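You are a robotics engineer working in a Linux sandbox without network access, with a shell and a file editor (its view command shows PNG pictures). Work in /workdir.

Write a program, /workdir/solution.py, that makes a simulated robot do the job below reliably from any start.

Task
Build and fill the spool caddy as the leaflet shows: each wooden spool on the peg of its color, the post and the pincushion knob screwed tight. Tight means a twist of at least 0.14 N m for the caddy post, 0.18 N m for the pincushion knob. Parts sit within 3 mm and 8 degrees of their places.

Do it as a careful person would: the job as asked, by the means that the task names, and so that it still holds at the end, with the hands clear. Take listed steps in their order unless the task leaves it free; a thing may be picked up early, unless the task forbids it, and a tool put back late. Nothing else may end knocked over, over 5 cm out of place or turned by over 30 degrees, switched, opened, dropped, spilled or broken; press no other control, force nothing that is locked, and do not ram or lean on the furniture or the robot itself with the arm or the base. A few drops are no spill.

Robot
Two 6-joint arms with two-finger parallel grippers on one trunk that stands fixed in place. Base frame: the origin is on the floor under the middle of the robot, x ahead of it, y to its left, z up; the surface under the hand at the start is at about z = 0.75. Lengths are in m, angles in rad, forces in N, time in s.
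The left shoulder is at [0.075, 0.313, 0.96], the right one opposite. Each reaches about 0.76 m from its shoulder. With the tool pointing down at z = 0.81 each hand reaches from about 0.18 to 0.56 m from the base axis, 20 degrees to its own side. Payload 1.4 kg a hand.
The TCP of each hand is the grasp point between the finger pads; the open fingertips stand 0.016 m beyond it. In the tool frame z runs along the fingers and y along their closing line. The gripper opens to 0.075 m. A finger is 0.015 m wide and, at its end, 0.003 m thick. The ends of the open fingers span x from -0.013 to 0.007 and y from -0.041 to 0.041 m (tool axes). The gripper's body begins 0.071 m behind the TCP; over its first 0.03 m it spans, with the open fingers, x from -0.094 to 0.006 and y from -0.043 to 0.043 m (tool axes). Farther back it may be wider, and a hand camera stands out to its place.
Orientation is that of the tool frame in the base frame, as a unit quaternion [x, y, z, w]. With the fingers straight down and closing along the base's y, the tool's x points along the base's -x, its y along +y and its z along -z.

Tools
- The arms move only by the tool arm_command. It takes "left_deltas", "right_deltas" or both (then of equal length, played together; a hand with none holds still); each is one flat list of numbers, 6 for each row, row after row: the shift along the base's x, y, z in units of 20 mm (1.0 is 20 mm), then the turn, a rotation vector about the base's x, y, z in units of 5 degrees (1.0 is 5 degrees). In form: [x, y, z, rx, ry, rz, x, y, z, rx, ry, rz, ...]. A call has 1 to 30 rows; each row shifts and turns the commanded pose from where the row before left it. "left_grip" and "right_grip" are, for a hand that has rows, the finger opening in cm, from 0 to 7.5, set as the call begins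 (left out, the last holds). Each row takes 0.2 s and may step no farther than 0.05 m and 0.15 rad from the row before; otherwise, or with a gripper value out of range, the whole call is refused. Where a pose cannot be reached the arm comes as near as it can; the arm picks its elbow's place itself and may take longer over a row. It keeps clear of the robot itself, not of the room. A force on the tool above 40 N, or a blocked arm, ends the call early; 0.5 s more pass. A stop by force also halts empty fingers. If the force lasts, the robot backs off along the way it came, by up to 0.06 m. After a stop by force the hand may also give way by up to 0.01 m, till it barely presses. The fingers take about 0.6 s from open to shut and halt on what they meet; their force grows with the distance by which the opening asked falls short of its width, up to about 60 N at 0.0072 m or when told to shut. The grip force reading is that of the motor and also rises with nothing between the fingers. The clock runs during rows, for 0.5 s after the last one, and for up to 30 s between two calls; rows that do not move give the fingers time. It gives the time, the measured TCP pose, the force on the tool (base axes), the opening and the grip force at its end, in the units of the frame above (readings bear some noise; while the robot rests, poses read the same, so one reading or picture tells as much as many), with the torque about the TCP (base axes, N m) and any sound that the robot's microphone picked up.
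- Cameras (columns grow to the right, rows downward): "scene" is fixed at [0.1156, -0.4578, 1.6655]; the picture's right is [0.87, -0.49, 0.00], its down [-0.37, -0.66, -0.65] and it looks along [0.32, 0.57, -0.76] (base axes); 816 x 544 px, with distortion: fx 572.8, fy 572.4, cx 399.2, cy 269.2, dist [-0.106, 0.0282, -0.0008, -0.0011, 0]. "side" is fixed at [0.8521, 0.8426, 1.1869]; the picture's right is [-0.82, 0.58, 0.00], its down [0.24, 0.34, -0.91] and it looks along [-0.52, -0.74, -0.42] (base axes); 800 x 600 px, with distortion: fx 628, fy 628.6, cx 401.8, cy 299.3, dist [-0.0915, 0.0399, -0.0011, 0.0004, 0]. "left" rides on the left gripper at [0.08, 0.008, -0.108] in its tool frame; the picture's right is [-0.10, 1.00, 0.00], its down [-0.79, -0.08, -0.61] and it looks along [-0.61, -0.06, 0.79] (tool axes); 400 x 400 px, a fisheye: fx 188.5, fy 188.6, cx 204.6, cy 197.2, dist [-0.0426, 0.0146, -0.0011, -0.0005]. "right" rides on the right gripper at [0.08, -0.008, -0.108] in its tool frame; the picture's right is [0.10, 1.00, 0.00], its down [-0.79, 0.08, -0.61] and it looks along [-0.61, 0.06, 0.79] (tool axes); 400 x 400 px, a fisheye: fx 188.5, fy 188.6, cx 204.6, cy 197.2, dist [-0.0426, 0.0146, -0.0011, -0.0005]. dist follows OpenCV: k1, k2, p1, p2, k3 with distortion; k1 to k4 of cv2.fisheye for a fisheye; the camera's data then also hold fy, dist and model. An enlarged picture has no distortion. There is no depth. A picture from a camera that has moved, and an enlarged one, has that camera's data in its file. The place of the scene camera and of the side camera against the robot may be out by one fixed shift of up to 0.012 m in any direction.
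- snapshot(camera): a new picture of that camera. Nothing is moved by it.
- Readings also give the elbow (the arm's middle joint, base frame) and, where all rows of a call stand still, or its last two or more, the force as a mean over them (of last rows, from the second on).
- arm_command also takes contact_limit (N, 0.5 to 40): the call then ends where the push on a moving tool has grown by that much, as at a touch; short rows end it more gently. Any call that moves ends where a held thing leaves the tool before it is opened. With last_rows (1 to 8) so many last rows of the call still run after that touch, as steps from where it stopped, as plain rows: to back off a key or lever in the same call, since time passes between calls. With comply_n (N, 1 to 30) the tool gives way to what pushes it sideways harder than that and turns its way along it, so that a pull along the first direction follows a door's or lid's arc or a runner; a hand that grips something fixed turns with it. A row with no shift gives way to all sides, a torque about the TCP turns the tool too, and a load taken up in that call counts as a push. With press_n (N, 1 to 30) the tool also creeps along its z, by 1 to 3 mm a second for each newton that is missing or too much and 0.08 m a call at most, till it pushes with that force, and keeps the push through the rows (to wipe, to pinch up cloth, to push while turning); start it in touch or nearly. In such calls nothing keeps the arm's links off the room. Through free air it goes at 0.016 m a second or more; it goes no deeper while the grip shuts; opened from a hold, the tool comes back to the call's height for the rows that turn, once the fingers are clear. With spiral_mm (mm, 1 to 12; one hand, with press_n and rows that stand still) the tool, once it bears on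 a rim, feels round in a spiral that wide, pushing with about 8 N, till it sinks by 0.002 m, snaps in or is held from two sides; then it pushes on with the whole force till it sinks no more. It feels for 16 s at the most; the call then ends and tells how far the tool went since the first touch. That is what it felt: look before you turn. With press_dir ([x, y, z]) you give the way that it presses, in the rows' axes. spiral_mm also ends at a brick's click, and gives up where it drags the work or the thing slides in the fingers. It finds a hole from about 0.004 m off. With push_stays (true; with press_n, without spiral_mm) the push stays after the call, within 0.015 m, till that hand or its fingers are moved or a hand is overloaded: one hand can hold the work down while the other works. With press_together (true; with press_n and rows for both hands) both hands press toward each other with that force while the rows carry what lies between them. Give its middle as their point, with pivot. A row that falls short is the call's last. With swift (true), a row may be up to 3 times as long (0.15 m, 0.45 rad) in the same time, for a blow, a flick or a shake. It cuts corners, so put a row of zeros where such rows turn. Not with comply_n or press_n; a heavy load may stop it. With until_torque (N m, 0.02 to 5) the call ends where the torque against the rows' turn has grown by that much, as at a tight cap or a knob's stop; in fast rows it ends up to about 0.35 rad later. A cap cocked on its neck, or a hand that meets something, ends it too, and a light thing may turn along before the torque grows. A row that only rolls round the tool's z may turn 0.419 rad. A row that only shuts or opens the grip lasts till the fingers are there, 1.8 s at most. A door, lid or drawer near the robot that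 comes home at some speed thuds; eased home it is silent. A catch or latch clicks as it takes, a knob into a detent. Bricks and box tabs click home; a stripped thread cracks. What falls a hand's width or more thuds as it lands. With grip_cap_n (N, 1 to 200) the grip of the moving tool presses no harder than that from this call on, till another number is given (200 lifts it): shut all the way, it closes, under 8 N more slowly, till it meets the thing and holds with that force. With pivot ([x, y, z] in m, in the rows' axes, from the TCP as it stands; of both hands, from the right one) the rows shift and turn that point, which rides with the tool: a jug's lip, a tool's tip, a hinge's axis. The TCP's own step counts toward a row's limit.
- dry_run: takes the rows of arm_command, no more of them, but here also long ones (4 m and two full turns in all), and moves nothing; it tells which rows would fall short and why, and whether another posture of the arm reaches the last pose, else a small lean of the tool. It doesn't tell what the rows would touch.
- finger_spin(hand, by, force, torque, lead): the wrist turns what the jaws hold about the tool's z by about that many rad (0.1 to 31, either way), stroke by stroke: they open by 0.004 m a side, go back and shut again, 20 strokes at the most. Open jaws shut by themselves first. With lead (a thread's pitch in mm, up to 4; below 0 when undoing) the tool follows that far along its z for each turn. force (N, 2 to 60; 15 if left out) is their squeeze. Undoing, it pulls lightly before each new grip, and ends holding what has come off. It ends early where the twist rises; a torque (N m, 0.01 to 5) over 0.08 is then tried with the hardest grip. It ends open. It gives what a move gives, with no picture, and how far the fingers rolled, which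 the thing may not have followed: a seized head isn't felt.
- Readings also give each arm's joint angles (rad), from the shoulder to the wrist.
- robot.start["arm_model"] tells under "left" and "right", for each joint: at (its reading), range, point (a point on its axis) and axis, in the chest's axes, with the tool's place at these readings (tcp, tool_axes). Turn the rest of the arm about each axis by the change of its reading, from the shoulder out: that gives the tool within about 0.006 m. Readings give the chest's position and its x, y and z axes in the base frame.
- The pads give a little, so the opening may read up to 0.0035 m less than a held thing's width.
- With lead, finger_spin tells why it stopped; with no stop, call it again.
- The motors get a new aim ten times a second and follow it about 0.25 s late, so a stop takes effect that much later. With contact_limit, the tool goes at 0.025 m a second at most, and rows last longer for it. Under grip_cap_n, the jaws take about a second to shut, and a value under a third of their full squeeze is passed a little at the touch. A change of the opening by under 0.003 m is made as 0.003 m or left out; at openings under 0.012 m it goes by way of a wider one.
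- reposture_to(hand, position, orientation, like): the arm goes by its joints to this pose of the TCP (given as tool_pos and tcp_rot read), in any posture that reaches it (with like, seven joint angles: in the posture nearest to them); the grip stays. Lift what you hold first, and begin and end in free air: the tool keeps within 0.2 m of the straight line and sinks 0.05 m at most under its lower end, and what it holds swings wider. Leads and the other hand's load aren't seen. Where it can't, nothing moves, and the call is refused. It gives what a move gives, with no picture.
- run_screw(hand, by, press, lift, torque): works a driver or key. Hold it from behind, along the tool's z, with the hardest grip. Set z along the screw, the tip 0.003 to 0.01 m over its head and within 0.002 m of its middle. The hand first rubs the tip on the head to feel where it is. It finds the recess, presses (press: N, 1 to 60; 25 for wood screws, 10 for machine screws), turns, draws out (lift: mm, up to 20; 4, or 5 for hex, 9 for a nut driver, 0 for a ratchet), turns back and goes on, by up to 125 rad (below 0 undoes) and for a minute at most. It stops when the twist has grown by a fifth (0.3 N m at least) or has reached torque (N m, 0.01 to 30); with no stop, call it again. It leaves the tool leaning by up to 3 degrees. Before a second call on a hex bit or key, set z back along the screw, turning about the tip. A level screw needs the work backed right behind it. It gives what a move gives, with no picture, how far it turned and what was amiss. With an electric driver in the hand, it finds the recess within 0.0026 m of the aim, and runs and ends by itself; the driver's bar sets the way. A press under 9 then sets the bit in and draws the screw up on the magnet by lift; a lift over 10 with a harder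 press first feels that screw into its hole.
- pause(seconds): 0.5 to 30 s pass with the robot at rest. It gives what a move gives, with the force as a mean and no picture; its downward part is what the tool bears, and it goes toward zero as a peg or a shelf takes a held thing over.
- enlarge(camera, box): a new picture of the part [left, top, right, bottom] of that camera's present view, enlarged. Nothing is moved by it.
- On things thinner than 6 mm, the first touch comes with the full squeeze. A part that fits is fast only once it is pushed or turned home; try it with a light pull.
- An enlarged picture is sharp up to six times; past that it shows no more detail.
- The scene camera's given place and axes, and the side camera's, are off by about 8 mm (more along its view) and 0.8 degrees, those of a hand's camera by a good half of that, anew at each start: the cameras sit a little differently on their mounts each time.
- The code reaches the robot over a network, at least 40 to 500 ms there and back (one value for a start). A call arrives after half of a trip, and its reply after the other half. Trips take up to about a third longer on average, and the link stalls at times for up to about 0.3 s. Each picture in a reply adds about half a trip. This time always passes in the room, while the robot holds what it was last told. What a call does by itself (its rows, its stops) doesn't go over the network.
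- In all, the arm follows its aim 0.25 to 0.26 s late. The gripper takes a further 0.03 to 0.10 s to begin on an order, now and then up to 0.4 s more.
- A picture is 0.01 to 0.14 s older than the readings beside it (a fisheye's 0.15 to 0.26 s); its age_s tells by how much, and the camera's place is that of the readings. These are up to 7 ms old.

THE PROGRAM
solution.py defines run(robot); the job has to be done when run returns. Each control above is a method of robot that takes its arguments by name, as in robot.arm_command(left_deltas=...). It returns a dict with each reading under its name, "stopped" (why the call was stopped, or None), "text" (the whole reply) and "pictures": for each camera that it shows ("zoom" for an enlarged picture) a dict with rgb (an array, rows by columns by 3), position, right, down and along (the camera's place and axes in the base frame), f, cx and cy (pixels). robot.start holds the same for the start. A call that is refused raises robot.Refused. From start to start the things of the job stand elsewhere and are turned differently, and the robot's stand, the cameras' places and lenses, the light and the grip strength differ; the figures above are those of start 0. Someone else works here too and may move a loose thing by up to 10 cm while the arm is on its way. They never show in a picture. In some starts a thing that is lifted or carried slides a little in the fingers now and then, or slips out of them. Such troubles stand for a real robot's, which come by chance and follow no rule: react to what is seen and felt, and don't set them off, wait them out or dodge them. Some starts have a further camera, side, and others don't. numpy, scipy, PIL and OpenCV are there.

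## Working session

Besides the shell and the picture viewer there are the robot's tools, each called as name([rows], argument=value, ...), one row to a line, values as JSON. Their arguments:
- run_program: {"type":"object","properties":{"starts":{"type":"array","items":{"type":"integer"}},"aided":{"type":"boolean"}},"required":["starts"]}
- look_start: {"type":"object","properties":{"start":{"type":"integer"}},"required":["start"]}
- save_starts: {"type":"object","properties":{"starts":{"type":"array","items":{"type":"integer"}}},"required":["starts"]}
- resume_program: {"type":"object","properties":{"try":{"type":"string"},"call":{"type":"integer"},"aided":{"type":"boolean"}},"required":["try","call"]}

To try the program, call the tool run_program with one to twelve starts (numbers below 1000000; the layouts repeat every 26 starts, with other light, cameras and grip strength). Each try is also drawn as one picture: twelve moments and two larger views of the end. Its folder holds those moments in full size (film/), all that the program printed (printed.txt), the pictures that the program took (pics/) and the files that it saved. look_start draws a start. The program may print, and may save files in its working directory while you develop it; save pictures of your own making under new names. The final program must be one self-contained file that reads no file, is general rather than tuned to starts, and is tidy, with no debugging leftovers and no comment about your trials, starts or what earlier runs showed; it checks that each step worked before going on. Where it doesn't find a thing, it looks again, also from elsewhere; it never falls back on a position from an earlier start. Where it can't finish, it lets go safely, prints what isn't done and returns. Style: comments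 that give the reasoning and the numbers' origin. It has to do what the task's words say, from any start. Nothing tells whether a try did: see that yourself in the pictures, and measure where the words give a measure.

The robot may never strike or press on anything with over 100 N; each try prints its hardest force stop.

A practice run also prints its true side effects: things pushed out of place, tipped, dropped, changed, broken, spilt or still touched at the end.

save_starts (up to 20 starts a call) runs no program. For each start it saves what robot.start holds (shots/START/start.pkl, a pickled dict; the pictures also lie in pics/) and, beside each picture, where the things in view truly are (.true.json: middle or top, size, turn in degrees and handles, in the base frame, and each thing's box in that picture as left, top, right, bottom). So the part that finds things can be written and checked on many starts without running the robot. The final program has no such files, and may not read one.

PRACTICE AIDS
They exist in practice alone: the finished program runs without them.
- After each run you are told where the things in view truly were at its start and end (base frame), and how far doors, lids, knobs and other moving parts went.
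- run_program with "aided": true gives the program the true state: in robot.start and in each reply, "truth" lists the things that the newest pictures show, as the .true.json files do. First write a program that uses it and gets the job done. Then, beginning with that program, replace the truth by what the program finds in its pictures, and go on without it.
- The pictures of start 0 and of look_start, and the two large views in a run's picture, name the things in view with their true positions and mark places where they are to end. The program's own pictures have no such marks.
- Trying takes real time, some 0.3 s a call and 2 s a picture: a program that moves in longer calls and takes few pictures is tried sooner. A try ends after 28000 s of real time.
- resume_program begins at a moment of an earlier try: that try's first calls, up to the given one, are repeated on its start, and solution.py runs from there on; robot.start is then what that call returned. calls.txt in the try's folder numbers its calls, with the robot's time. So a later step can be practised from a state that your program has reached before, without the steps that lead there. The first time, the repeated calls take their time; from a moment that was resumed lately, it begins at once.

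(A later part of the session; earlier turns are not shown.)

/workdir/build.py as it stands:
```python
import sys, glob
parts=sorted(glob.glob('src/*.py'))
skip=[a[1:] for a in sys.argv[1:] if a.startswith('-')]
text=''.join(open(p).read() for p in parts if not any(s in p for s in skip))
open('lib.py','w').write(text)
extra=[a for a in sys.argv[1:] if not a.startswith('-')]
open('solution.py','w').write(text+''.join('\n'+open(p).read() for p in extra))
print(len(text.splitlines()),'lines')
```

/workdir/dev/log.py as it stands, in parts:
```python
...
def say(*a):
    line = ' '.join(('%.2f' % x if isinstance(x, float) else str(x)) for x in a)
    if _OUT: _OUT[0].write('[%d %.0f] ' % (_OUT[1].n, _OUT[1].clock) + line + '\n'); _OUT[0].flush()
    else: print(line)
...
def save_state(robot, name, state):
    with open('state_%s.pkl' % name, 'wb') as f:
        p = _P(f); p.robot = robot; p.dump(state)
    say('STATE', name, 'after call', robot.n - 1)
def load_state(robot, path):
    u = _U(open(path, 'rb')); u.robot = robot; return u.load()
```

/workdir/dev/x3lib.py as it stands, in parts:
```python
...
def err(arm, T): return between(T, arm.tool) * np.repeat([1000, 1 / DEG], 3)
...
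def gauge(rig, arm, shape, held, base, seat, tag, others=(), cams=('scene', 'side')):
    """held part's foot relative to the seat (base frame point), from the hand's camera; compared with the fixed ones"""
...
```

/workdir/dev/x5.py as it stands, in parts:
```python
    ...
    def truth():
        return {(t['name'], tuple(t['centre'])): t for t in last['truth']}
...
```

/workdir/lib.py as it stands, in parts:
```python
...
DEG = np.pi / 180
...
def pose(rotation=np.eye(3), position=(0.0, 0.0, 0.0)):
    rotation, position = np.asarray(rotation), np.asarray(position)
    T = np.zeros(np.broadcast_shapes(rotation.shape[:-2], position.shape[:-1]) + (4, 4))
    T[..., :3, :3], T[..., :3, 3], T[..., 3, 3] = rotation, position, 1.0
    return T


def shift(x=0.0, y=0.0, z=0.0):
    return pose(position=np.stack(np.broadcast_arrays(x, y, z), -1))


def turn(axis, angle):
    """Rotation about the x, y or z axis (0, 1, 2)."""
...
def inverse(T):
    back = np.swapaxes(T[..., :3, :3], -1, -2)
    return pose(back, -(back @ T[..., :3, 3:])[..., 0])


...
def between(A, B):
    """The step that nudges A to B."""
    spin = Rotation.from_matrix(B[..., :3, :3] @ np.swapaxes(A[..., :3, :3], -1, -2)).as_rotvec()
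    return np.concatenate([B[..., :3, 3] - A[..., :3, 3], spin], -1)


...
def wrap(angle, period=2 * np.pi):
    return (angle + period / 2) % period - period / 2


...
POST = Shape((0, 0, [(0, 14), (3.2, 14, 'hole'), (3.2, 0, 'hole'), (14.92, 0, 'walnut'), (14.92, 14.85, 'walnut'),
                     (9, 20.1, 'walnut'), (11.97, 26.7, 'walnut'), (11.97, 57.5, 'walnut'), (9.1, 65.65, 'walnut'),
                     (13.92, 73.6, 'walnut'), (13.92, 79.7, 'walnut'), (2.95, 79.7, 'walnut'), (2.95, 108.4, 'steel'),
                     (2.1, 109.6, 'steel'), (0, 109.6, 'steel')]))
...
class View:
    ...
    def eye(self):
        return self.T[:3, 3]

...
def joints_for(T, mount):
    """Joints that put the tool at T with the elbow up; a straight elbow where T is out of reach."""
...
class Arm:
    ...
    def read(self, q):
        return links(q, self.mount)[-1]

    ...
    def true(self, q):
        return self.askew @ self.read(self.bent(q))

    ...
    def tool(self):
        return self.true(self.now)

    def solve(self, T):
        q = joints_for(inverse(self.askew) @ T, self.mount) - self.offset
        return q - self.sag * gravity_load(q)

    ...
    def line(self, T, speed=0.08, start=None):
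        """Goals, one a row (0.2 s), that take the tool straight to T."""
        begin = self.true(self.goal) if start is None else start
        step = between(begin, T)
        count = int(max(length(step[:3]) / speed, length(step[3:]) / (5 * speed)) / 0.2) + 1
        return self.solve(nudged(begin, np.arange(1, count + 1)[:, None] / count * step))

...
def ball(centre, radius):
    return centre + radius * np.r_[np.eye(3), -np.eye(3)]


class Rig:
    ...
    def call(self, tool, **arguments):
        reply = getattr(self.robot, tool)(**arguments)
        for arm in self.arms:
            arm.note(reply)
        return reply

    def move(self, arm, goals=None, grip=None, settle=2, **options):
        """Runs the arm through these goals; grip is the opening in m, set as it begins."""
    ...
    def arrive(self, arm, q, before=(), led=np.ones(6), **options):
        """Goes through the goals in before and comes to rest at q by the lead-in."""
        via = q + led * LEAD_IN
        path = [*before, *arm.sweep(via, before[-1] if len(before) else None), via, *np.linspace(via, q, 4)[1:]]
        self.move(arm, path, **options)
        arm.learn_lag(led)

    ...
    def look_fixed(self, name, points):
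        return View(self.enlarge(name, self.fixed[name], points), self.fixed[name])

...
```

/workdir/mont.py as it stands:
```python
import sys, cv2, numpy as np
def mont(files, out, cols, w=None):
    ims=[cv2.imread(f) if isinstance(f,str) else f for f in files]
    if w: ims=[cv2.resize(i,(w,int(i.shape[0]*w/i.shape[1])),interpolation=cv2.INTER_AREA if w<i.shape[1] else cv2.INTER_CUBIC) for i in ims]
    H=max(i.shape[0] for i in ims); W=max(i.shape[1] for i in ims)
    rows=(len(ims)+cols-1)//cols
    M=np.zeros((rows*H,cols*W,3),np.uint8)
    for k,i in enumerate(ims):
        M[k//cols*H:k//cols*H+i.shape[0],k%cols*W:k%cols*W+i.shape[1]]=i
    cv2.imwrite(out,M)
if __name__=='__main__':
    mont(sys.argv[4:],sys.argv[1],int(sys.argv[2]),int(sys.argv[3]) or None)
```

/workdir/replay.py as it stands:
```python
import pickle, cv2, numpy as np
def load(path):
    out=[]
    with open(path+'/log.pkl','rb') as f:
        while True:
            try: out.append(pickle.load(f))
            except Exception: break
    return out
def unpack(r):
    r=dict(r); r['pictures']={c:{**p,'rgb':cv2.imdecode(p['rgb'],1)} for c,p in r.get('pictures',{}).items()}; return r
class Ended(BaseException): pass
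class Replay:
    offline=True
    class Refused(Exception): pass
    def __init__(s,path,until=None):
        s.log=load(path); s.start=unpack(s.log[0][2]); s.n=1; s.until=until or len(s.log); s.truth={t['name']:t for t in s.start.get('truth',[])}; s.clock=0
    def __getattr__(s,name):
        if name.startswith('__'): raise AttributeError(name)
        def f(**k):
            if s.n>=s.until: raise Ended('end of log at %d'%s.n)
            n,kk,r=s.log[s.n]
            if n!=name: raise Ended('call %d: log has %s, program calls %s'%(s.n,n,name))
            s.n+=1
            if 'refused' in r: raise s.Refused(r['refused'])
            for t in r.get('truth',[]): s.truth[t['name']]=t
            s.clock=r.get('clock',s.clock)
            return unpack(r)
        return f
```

```bash
cd /workdir && grep -v "joints allow.*\] *$" runs/016_start4/say.txt | cut -c1-330 | head -50
```

```text
[4 127] in2 off [  0.14   0.03 -10.55] lean [ 0.3   0.04 57.3 ] sup 0.94 0.74 base [ 0.02 -0.39 -0.57  0.47]
[4 127] F [0.3 0.  4.3]
[7 131]  0 press 0 Mz [0.18] Fz [0.7] lag [2.45] (-92.0, [0.521, 0.018, 0.775], [0.521, 0.018, 0.828], -167.0)
[18 146]  1 press 0 Mz [0.12 0.12 0.15 0.23 0.24] Fz [1.6 2.5 2.1 1.4 1. ] lag [1.9  2.13 1.26 1.29 2.14] (-91.0, [0.521, 0.017, 0.775], [0.521, 0.017, 0.828], 93.0)
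[29 161]  2 press 0 Mz [0.14 0.14 0.16 0.2  0.23] Fz [1.6 1.9 1.7 0.8 0.1] lag [2.52 2.41 2.26 2.38 2.35] (-91.0, [0.521, 0.018, 0.775], [0.521, 0.018, 0.827], -5.0)
[36 173]  3 press 0 Mz [0.19] Fz [0.1] lag [1.08] (-89.0, [0.522, 0.014, 0.775], [0.521, 0.014, 0.827], -104.0)
[43 185]  4 press 0 Mz [0.19] Fz [0.6] lag [2.4] (-89.0, [0.521, 0.016, 0.775], [0.521, 0.016, 0.827], 157.0)
[50 197]  5 press 0 Mz [0.19] Fz [0.6] lag [2.73] (-89.0, [0.521, 0.017, 0.775], [0.521, 0.017, 0.826], 59.0)
[57 210]  6 press 0 Mz [0.2] Fz [0.9] lag [2.27] (-87.0, [0.521, 0.015, 0.775], [0.521, 0.015, 0.826], -41.0)
[64 221]  7 press 0 Mz [0.19] Fz [1.2] lag [2.53] (-86.0, [0.52, 0.017, 0.775], [0.52, 0.017, 0.826], -138.0)
[71 234]  8 press 0 Mz [0.18] Fz [-0.1] lag [2.17] (-86.0, [0.52, 0.017, 0.775], [0.52, 0.017, 0.826], 122.0)
[82 249]  9 press 0 Mz [0.13 0.15 0.13 0.17 0.18] Fz [2.3 2.7 2.1 2.2 0.7] lag [2.09 2.15 1.23 1.29 2.07] (-85.0, [0.52, 0.015, 0.775], [0.52, 0.015, 0.825], 23.0)
[93 264]  10 press 0 Mz [0.16 0.11 0.05 0.34 0.2 ] Fz [1.3 1.9 1.9 1.6 0.3] lag [2.04 2.08 1.84 2.88 2.24] (-95.0, [0.523, 0.015, 0.775], [0.522, 0.015, 0.825], -72.0)
[104 279]  11 press 0 Mz [0.27 0.26 0.2  0.21 0.19] Fz [-0.7 -1.6 -1.   0.1  0.4] lag [4.13 3.52 3.11 2.84 2.59] (171.0, [0.521, 0.008, 0.775], [0.521, 0.008, 0.826], -166.0)
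[115 294]  12 press 0 Mz [0.26 0.34 0.18 0.17 0.13] Fz [-0.3  1.5  0.9 -0.5  0.7] lag [3.61 3.57 3.08 2.87 2.53] (72.0, [0.518, 0.009, 0.775], [0.518, 0.009, 0.826], 94.0)
[126 308]  13 press 10.00 Mz [0.3  0.38 0.31 0.31 0.1 ] Fz [3.1 3.4 3.4 1.1 0.1] lag [3.82 4.07 3.43 2.89 2.57] (-23.0, [0.522, 0.008, 0.775], [0.521, 0.008, 0.825], 0.0)
[137 323]  13 press 20.00 Mz [0.4  0.27 0.48 0.31 0.33] Fz [ 5.7 -0.4  5.3  3.7  3.7] lag [3.89 4.53 3.65 2.79 2.62] (-110.0, [0.527, 0.006, 0.775], [0.527, 0.006, 0.825], -88.0)
[148 339]  13 press 30.00 Mz [0.33 0.36 0.26 0.21 0.31] Fz [5.9 2.5 1.6 3.7 4.8] lag [4.04 4.58 3.91 2.81 1.66] (163.0, [0.533, -0.004, 0.775], [0.533, -0.004, 0.825], -175.0)
[154 348] margin 0.96
[157 355] peg 0.00
[169 366] held 14 press 0 Mz [0.18 0.26 0.32 0.23 0.39 0.3  0.24 0.34 0.16 0.24] Fz [ 0.9 -1.9 -0.5 -1.4 -0.7  2.   0.4  0.7 -0.3  0.4] lag [2.6  3.08 3.33 1.97 2.51 2.22 2.17 1.95 1.98 2.41] (68.0, [0.521, 0.005, 0.775], [0.521, 0.005, 0.825], 90.0)
[185 385] held 14 press 0 Mz [0.34 0.26 0.37 0.39 0.35 0.36 0.29 0.2  0.23 0.16] Fz [ 1.3 -1.2  1.   0.6 -0.1  2.5  0.4  0.8  1.3  0.3] lag [2.74 3.09 3.04 2.53 2.35 2.55 2.15 1.06 1.5  2.15] (-29.0, [0.519, 0.012, 0.775], [0.519, 0.012, 0.825], -6.0)
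[201 404] held 14 press 0 Mz [0.32 0.33 0.25 0.25 0.35 0.38 0.17 0.29 0.21 0.21] Fz [-0.8  2.1 -0.3  1.1  0.3  2.9 -0.3  1.3  0.4  0.5] lag [2.94 3.07 3.07 2.91 2.85 2.76 1.31 2.39 2.19 2.03] (-128.0, [0.52, 0.013, 0.775], [0.52, 0.013, 0.825], -105.0)
[209 420] real time 504.80
```

```bash
cd /workdir && ls runs/016_start4/film runs/016_start4/pics | head -60 | tr '\n' ' '; python3 - <<'E'
import cv2,glob
from mont import mont
fs=sorted(glob.glob('runs/016_start4/pics/*.png'))[-6:]
print(fs); mont(fs,'v/a.png',3,480)
E
```

```text
runs/016_start4/film: 00_64s.png 01_86s.png 02_99s.png 03_121s.png 04_145s.png 05_173s.png 06_197s.png 07_234s.png 08_275s.png 09_323s.png 10_359s.png 11_420s.png  runs/016_start4/pics: 095_zoom.json 095_zoom.png 098_zoom.json 098_zoom.png 102_zoom.json 102_zoom.png 115_zoom.json 115_zoom.png 127_zoom.json 127_zoom.png 136_zoom.json 136_zoom.png 144_zoom.json 144_zoom.png 152_zoom.json 152_zoom.png 160_zoom.json 160_zoom.png 168_zoom.json 168_zoom.png 176_zoom.json 176_zoom.png 188_zoom.json 188_zoom.png 200_zoom.json 200_zoom.png 212_zoom.json 212_zoom.png 224_zoom.json 224_zoom.png 236_zoom.json 236_zoom.png 248_zoom.json 248_zoom.png 259_zoom.json 259_zoom.png 265_zoom.json 265_zoom.png 266_zoom.json 266_zoom.png 282_zoom.json 282_zoom.png 299_zoom.json 299_zoom.png 316_zoom.json ['runs/016_start4/pics/259_zoom.png', 'runs/016_start4/pics/265_zoom.png', 'runs/016_start4/pics/266_zoom.png', 'runs/016_start4/pics/282_zoom.png', 'runs/016_start4/pics/299_zoom.png', 'runs/016_start4/pics/316_zoom.png']
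```

View /workdir/v/a.png

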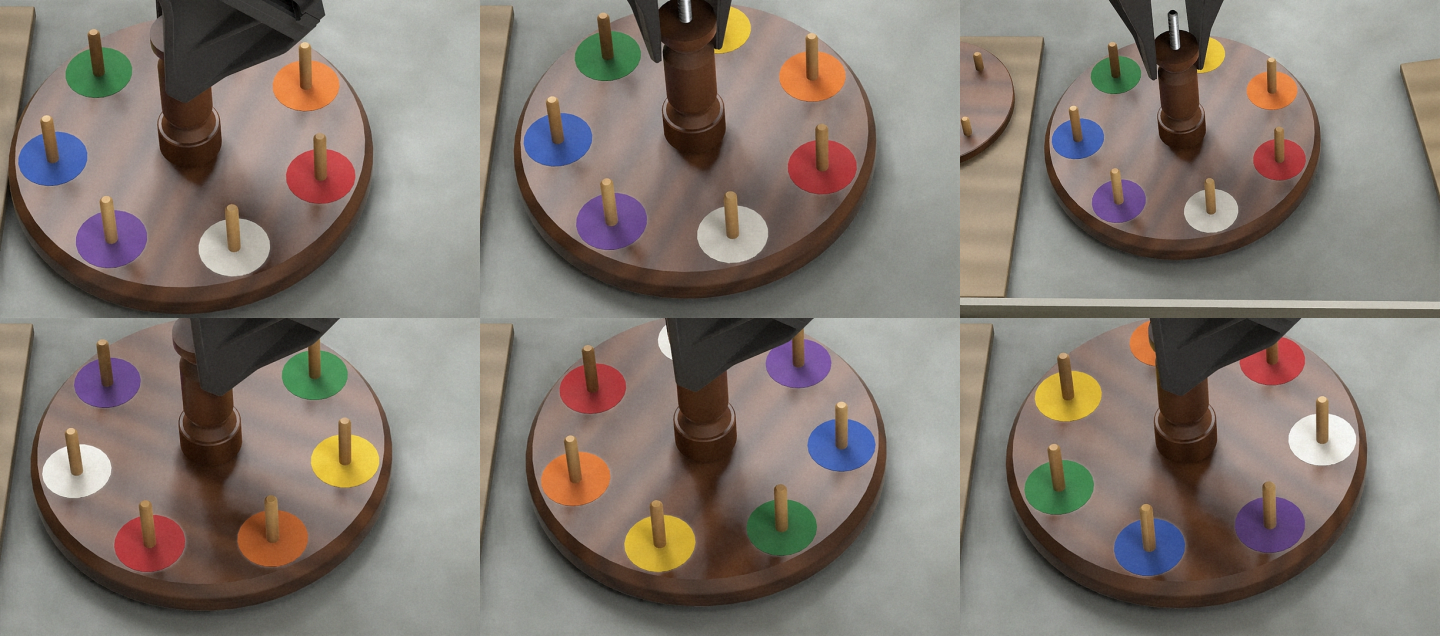

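```bash
cd /workdir && python3 -c "
from replay import *
L=load('runs/016_start4')
for i in range(150,160): print(i,L[i][0],L[i][2]['right_tool_pos'],L[i][2]['right_opening'], L[i][2]['stopped'])"; python3 mont.py v/a.png 2 700 runs/016_start4/film/09_323s.png runs/016_start4/film/10_359s.png
```

```text
150 arm_command [0.2625, -0.4535, 0.9802] 0.0751 None
151 arm_command [0.2625, -0.4535, 0.9802] 0.0751 NoneTraceback (most recent call last):
  File "<string>", line 4, in <module>
    for i in range(150,160): print(i,L[i][0],L[i][2]['right_tool_pos'],L[i][2]['right_opening'], L[i][2]['stopped'])
                                             ~~~~~~~^^^^^^^^^^^^^^^^^^
KeyError: 'right_tool_pos'
```

View /workdir/v/a.png

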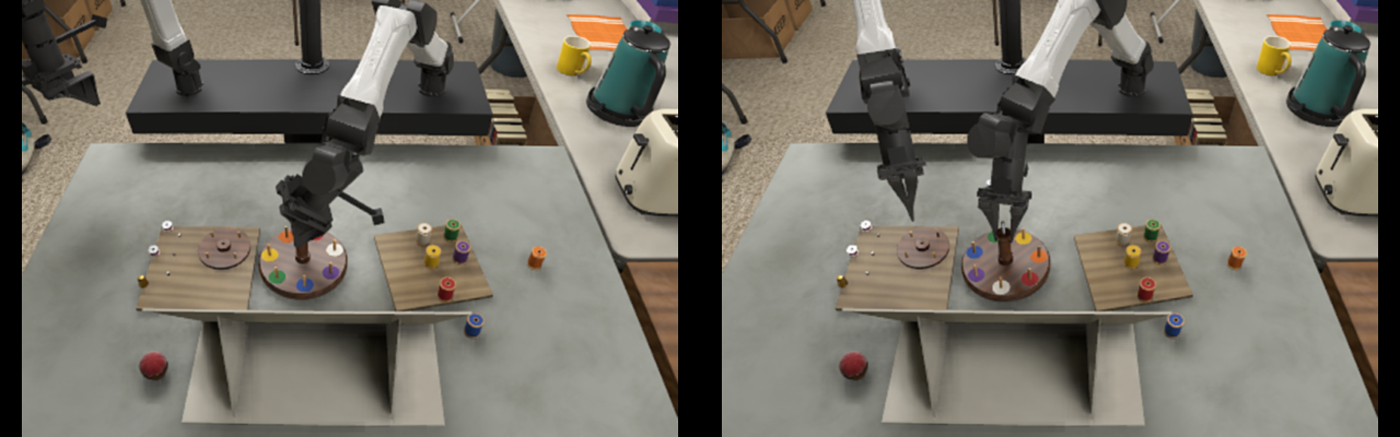

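```bash
cd /workdir && python3 -c "
from replay import *
L=load('runs/016_start4')
for i in range(152,159):
    r=L[i][2]; print(i,L[i][0],r.get('right_tool_pos'),r.get('right_tcp_rot'),r.get('right_opening'), r.get('stopped'), len(L[i][1].get('right_deltas',[]))//6, np.reshape(L[i][1].get('right_deltas',[]),(-1,6)).sum(0)[:3]*0.02)
print(L[1][2]['right_tool_pos'])
import lib,pickle
exec(open('lib.py').read()); exec(open('dev/log.py').read())
rig=load_state(None,'runs/013_start4/state_stud.pkl')[0]; print(rig.right.told[:3,3], rig.right.read(rig.right.q)[:3,3], rig.right.offset)
"
```

```text
152 enlarge None None None None 0 [0. 0. 0.]
153 enlarge None None None None 0 [0. 0. 0.]
154 arm_command [0.5309, -0.1499, 0.9007] [-0.146, 0.908, 0.04, 0.391] 0.0307 None 30 [ 0.26202463  0.39252143 -0.20132633]
155 arm_command [0.532, -0.1495, 0.9011] [-0.146, 0.907, 0.041, 0.393] 0.0307 None 1 [0. 0. 0.]
156 arm_command [0.5287, -0.1498, 0.8958] [-0.146, 0.908, 0.04, 0.39] 0.0 None 5 [-0.00427171  0.00222237 -0.00471777]
157 arm_command [0.5286, -0.1498, 0.8957] [-0.146, 0.908, 0.04, 0.39] 0.0 None 0 [0. 0. 0.]
158 arm_command [0.5285, -0.1497, 0.8955] [-0.146, 0.908, 0.04, 0.39] 0.0 None 0 [0. 0. 0.]
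[0.2639, -0.4552, 0.9787]
[ 0.26 -0.45  0.98] [ 0.26 -0.46  0.98] [-0.01  0.01  0.   -0.    0.05  0.02]
```

```bash
cd /workdir && python3 -c "
from replay import *
L=load('runs/016_start4')
for i in (154,155): print(L[i][2]['text'].split('truth')[0][:1100]); print([k for k in L[i][2] if k not in L[151][2]])
"
```

```text
clock: 352.9
left_tool_pos: [0.5147, 0.0011, 0.8402]
left_tcp_rot: [-0.143, 0.933, 0.039, 0.328]
left_force: [-6.1, 6.1, -0.1]
left_moment: [-0.27, -0.11, -0.14]
left_opening: 0.0263
left_finger_force: 50.4
left_joint angles: [0.684, 0.888, 0.0, 1.168, 0.654, 2.103, 0.869]
left_elbow: [0.234, 0.1582, 1.1261]
right_tool_pos: [0.5309, -0.1499, 0.9007]
right_tcp_rot: [-0.146, 0.908, 0.04, 0.391]
right_force: [0.7, -0.7, 3.4]
right_moment: [0.02, 0.13, 0.0]
right_opening: 0.0307
right_finger_force: 0.0
right_joint angles: [0.325, 0.396, 0.0, 1.845, 0.094, 1.614, -0.014]
right_elbow: [0.175, -0.261, 1.204]
right hand out of reach, approached as far as the arm can: row 17 (row 17: the arm would meet the other arm; short by 0.025 m and 0.07 rad)
right joints allow a turn about the tool's z of: [2.094, -2.094]
chest position: [-0.0001, 0.0001, 0.96]
chest axes: [[1.0, 0.0, 0.0], [0.0, 1.0, 0.0], [0.0, 0.0, 1.0]]
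['right hand out of reach, approached as far as the arm can', "right joints allow a turn about the tool's z of"]
clock: 353.7
left_tool_pos: [0.5147, 0.0011, 0.8402]
left_tcp_rot: [-0.143, 0.933, 0.039, 0.328]
left_force: [-4.9, 5.7, 0.1]
left_mean force: [-6.17, 5.61, 0.27]
left_moment: [-0.29, -0.1, -0.12]
left_opening: 0.0263
left_finger_force: 50.3
left_joint angles: [0.684, 0.89, 0.0, 1.168, 0.654, 2.103, 0.869]
left_elbow: [0.234, 0.1582, 1.1261]
right_tool_pos: [0.532, -0.1495, 0.9011]
right_tcp_rot: [-0.146, 0.907, 0.041, 0.393]
right_force: [-0.3, 0.9, 4.5]
right_mean force: [0.11, -0.31, 3.25]
right_moment: [0.04, 0.14, 0.05]
right_opening: 0.0307
right_finger_force: 0.0
right_joint angles: [0.325, 0.396, 0.0, 1.845, 0.087, 1.614, -0.014]
right_elbow: [0.1759, -0.261, 1.2031]
right joints allow a turn about the tool's z of: [2.094, -2.094]
chest position: [-0.0001, 0.0001, 0.96]
chest axes: [[1.0, 0.0, 0.0], [0.0, 1.0, 0.0], [0.0, 0.0, 1.0]]
["right joints allow a turn about the tool's z of"]
```

```bash
cd /workdir
cat > dev/x7.py <<'E'
KP = np.array([80, 80, 80, 10, 10, 10.])
def orbit(arm, T, centre, a, dz=0.0, step=0.12):
    n = int(abs(a) / step) + 1; u = np.arange(1, n + 1) / n
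    Ts = shift(z=dz * u) @ pose(position=centre) @ turn(2, a * u) @ pose(position=-centre) @ T
    return arm.solve(Ts), Ts[-1]
def extra(r): return ' '.join(l for l in r['text'].split('\n') if not l.startswith(('left_', 'right_', 'chest', 'clock', 'left joints', 'right joints')))[:200]
def pushed(arm, qs, F, at):
    out = []
    for q in np.atleast_2d(qs):
        P = inverse(arm.true(q)) @ pose(position=at); J = between(arm.true(q) @ P, arm.true(q + 1e-4 * np.eye(6)) @ P) / 1e-4
        out.append(q + J[:, 2] * -F / KP)
    return np.array(out)
@logged
def run(robot):
    if robot.start['clock'] < 130:
        rig, base, held, off, hi, lo = load_state(robot, '/workdir/runs/013_start4/state_stud.pkl')
        arm = rig.left; tip = np.array([0, 0, 0.0338])
        rig.move(arm, arm.line(shift(z=-off[2] - 0.010) @ arm.true(arm.goal), 0.025))
        held, world, off, seen = gauge(rig, arm, POST, held, base, tip, 'in2', (), ())
        width = arm.opening; T0 = arm.true(arm.goal); centre = np.r_[(arm.tool @ held)[:2, 3], arm.tool[2, 3]]
        for k in range(11):
            qs, T = orbit(arm, shift(z=-0.0003 * k) @ T0, centre, lo - hi); rig.move(arm, qs, settle=0)
            rig.move(arm, grip=width + 0.012, settle=1)
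            qs, T = orbit(arm, shift(z=0.002) @ T, centre, hi - lo, step=0.14); rig.move(arm, qs, settle=0)
            rig.move(arm, grip=width - 0.007, settle=1)
        save_state(robot, 'seated', (rig, base, held, centre, hi, lo, width))
    arm = rig.left; T0 = arm.true(arm.goal)
    def yaw():
        rig.look_fixed('scene', ball(base[:3, 3], 0.1)); t = robot.truth['caddy base']; return t['yaw'], t['centre'], wrap(robot.truth['caddy post']['yaw'] - t['yaw'], 360)
    say(yaw())
    for F in (-1, 0, 5, 10, 15, 20, 28):
        T = T0; q0 = arm.q; out = []
        if F < 0: rig.move(arm, grip=width + 0.012, settle=1)
        else: rig.move(arm, grip=width - 0.008, settle=1)
        r = rig.move(arm, np.linspace(arm.goal, pushed(arm, arm.solve(T), max(F, 0), centre)[0], 6)[1:])
        say('F', F, 'dq', (arm.q - q0) * 1000, 'force', r['left_mean force'], r['left_moment'], 'err', err(arm, T), extra(r))
        for i in range(6):
            qs, T = orbit(arm, T, centre, -12 * DEG, step=0.06); r = rig.move(arm, pushed(arm, qs, max(F, 0), centre), settle=0)
            out.append([np.cross(arm.tool[:3, 3] - centre, arm.force)[2] + r['left_moment'][2], arm.force[2], err(arm, T)[5]])
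            if extra(r).strip(): say('   ', extra(r))
        out = np.array(out).T; say('    Mz', out[0], 'Fz', out[1], 'lag', out[2], yaw())
        rig.move(arm, np.linspace(arm.goal, arm.solve(T), 5)[1:], settle=0)
        rig.move(arm, grip=width + 0.012, settle=1)
        centre = np.r_[robot.truth['caddy base']['centre'][:2], centre[2]] + [0, 0, 0] if False else centre
        qs, T = orbit(arm, T, centre, 72 * DEG, step=0.14); rig.move(arm, qs)
    rig.move(arm, grip=0.06, settle=3); rig.move(arm, arm.line(arm.true(arm.goal) @ shift(z=-0.08)))
    say('before', joints_for(arm.told, arm.mount) - arm.q)
    arm.told = arm.told @ shift(0.005, 0.004, -0.003)
    r = rig.call('reposture_to', hand='left', position=arm.told[:3, 3].tolist(), orientation=Rotation.from_matrix(arm.told[:3, :3]).as_quat().tolist()); say(extra(r), (joints_for(arm.told, arm.mount) - arm.q) * 1000)
    for i in range(2): rig.arrive(arm, arm.goal); say('miss', (arm.now - arm.goal) * 1000)
E
python3 build.py dev/log.py dev/x1.py dev/x3lib.py dev/x7.py
```

```text
746 lines
```

resume_program(try="013_start4", call=74, aided=true)

```text
start 4: the program ran to its end; ended at 331 s after 112 calls; force stops 0; side effects: sc post is still touched; picture: runs/017_start4/film.png
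truly, at the start (base frame, m): caddy base middle [0.521, 0.018, 0.775], turned -92.0 degrees; green wooden spool middle [0.46, 0.307, 0.779], turned -169.0 degrees; white wooden spool middle [0.472, 0.248, 0.779], turned -169.0 degrees; red wooden spool middle [0.609, 0.278, 0.779], turned 176.0 degrees; purple wooden spool middle [0.519, 0.318, 0.779], turned -169.0 degrees; yellow wooden spool middle [0.531, 0.26, 0.779], turned -169.0 degrees; blue wooden spool middle [0.681, 0.319, 0.77], turned 92.0 degrees; orange wooden spool middle [0.525, 0.471, 0.77], turned 166.0 degrees; upper caddy tier middle [0.498, -0.155, 0.769], turned -90.0 degrees; pink-wound steel bobbin middle [0.442, -0.285, 0.765], turned -82.0 degrees; pink-wound steel bobbin middle [0.51, -0.297, 0.765], turned 20.0 degrees; pink-wound steel bobbin middle [0.3, -0.035, 0.756], turned -26.0 degrees; brass thimble middle [0.588, -0.299, 0.77], turned 146.0 degrees; caddy post middle [0.331, 0.377, 0.764], turned 156.0 degrees; pincushion knob middle [0.768, -0.232, 0.772], turned 23.0 degrees; spool board middle [0.531, 0.26, 0.754], turned -79.0 degrees
truly, at the end (base frame, m): caddy base middle [0.516, 0.017, 0.775], turned 135.0 degrees; green wooden spool middle [0.46, 0.307, 0.779], turned -169.0 degrees; white wooden spool middle [0.472, 0.248, 0.779], turned -169.0 degrees; red wooden spool middle [0.609, 0.278, 0.779], turned 176.0 degrees; purple wooden spool middle [0.519, 0.318, 0.779], turned -169.0 degrees; yellow wooden spool middle [0.531, 0.26, 0.779], turned -169.0 degrees; blue wooden spool middle [0.681, 0.319, 0.77], turned 92.0 degrees; orange wooden spool middle [0.525, 0.471, 0.77], turned 166.0 degrees; upper caddy tier middle [0.498, -0.155, 0.769], turned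 -90.0 degrees; pink-wound steel bobbin middle [0.442, -0.285, 0.765], turned -82.0 degrees; pink-wound steel bobbin middle [0.51, -0.297, 0.765], turned 20.0 degrees; pink-wound steel bobbin middle [0.3, -0.035, 0.756], turned -26.0 degrees; brass thimble middle [0.588, -0.299, 0.77], turned 146.0 degrees; caddy post middle [0.516, 0.017, 0.825], turned 157.0 degrees; pincushion knob middle [0.768, -0.232, 0.772], turned 23.0 degrees; bobbin board middle [0.54, -0.195, 0.758], turned -90.0 degrees
^^^^^^^^^^^^^^^^^^^^^^^^^^^^^^^^^^^^^
  File "solution.py", line 623, in move
    arm.halt(told[first:first + 31])
    ~~~~~~~~^^^^^^^^^^^^^^^^^^^^^^^^
  File "solution.py", line 572, in halt
    fine = nudged(told[:-1, None], (np.linspace(0, 1, 21)[:, None] * between(told[:-1], told[1:])[:, None]))
  File "solution.py", line 51, in nudged
    return pose(Rotation.from_rotvec(step[..., 3:]).as_matrix() @ T[..., :3, :3], T[..., :3, 3] + step[..., :3])
                ~~~~~~~~~~~~~~~~~~~~^^^^^^^^^^^^^^^
  File "scipy/spatial/transform/_rotation.pyx", line 1280, in scipy.spatial.transform._rotation.Rotation.from_rotvec
ValueError: Expected `rot_vec` to have shape (3,) or (N, 3), got (4, 21, 3)
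```

```bash
cd /workdir && cut -c1-260 runs/017_start4/say.txt | head -50
```

```text
[3 126] in2 off [ 0.48 -0.22 -9.33] lean [-0.37  0.28 57.29] sup 0.95 0.78 base [ 0.05 -0.23 -0.53  0.29]
[47 233] STATE seated after call 46
[48 233] (-98.0, [0.521, 0.016, 0.775], 25.0)
[50 237] F -1 dq [ 2.02 -2.12  1.95 -1.75 -1.89  0.08] force [-0.18, -0.07, 0.18] [0.0, -0.01, -0.01] err [-2.02 -2.94  2.52  0.   -0.58  0.07] 
[57 246]     Mz [0.16 0.13 0.16 0.12 0.12 0.11] Fz [-2.  -0.5 -1.2 -0.5 -0.5  0.8] lag [0.56 1.08 0.54 0.63 0.92 1.08] (-98.0, [0.521, 0.016, 0.775], 25.0)
[62 255] F 0 dq [-1.34 -0.13  0.86 -3.86  2.79 -4.31] force [-7.75, 8.22, 0.01] [-0.24, -0.08, -0.13] err [-2.83 -2.54  2.13 -0.09 -0.44 -0.08] 
[69 263]     Mz [0.41 0.38 0.36 0.26 0.4  0.25] Fz [ 0.5  1.   0.1 -0.6  0.4  1. ] lag [2.44 2.89 2.46 2.5  2.56 2.1 ] (-164.0, [0.523, 0.013, 0.775], 23.0)
[74 272] F 5 dq [-4.05  0.08  4.74 -6.91 -2.69 -4.04] force [2.19, -1.11, 7.41] [0.08, 0.0, -0.09] err [-1.74 -5.47  1.39 -0.31 -0.53 -0.1 ] 
[81 281]     Mz [0.62 0.49 0.61 0.6  0.64 0.69] Fz [5.8 4.5 3.8 4.8 3.9 5.5] lag [3.02 3.1  3.98 3.65 3.7  3.19] (147.0, [0.521, 0.019, 0.775], 22.0)
[86 290] F 10 dq [-2.59  3.49  1.52  1.12 -7.16 -1.09] force [-0.69, 1.76, 11.88] [-0.05, -0.12, -0.14] err [-4.84 -2.88 -0.37  0.25  0.33 -0.34] 
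[93 298]     Mz [0.48 0.43 0.66 0.6  0.7  0.48] Fz [9.8 8.8 7.8 5.9 8.5 7.8] lag [2.55 2.61 4.   3.29 3.98 2.88] (139.0, [0.518, 0.021, 0.775], 22.0)
[98 308] F 15 dq [-4.05  4.28  6.54  5.28 -3.36 -4.63] force [-2.73, 3.61, 15.91] [0.01, -0.13, -0.13] err [-7.42 -1.67 -2.35  0.87  0.54 -0.47] 
[105 316]     Mz [0.58 0.39 0.64 0.53 0.56 0.5 ] Fz [13.8 13.7 12.4 10.2 13.  11.9] lag [1.75 2.24 3.19 2.38 3.4  3.04] (137.0, [0.517, 0.018, 0.775], 22.0)
[110 326] F 20 dq [ -3.82   9.03   0.31  10.68 -11.88  -0.43] force [-2.23, 4.18, 20.88] [-0.1, -0.16, -0.11] err [-7.54 -1.65 -3.34  0.44  0.74 -0.73] 
[113 331] Traceback (most recent call last):
  File "solution.py", line 775, in run
    try: main(r)
         ~~~~^^^
  File "solution.py", line 916, in run
    qs, T = orbit(arm, T, centre, -12 * DEG, step=0.06); r = rig.move(arm, pushed(arm, qs, max(F, 0), centre), settle=0)
                                                             ~~~~~~~~^^^^^^^^^^^^^^^^^^^^^^^^^^^^^^^^^^^^^^^^^^^^^^^^^^^
  File "solution.py", line 623, in move
    arm.halt(told[first:first + 31])
    ~~~~~~~~^^^^^^^^^^^^^^^^^^^^^^^^
  File "solution.py", line 572, in halt
    fine = nudged(told[:-1, None], (np.linspace(0, 1, 21)[:, None] * between(told[:-1], told[1:])[:, None]))
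  File "solution.py", line 51, in nudged
    return pose(Rotation.from_rotvec(step[..., 3:]).as_matrix() @ T[..., :3, :3], T[..., :3, 3] + step[..., :3])
                ~~~~~~~~~~~~~~~~~~~~^^^^^^^^^^^^^^^
  File "scipy/spatial/transform/_rotation.pyx", line 1280, in scipy.spatial.transform._rotation.Rotation.from_rotvec
ValueError: Expected `rot_vec` to have shape (3,) or (N, 3), got (4, 21, 3)

[113 331] real time 429.53
```

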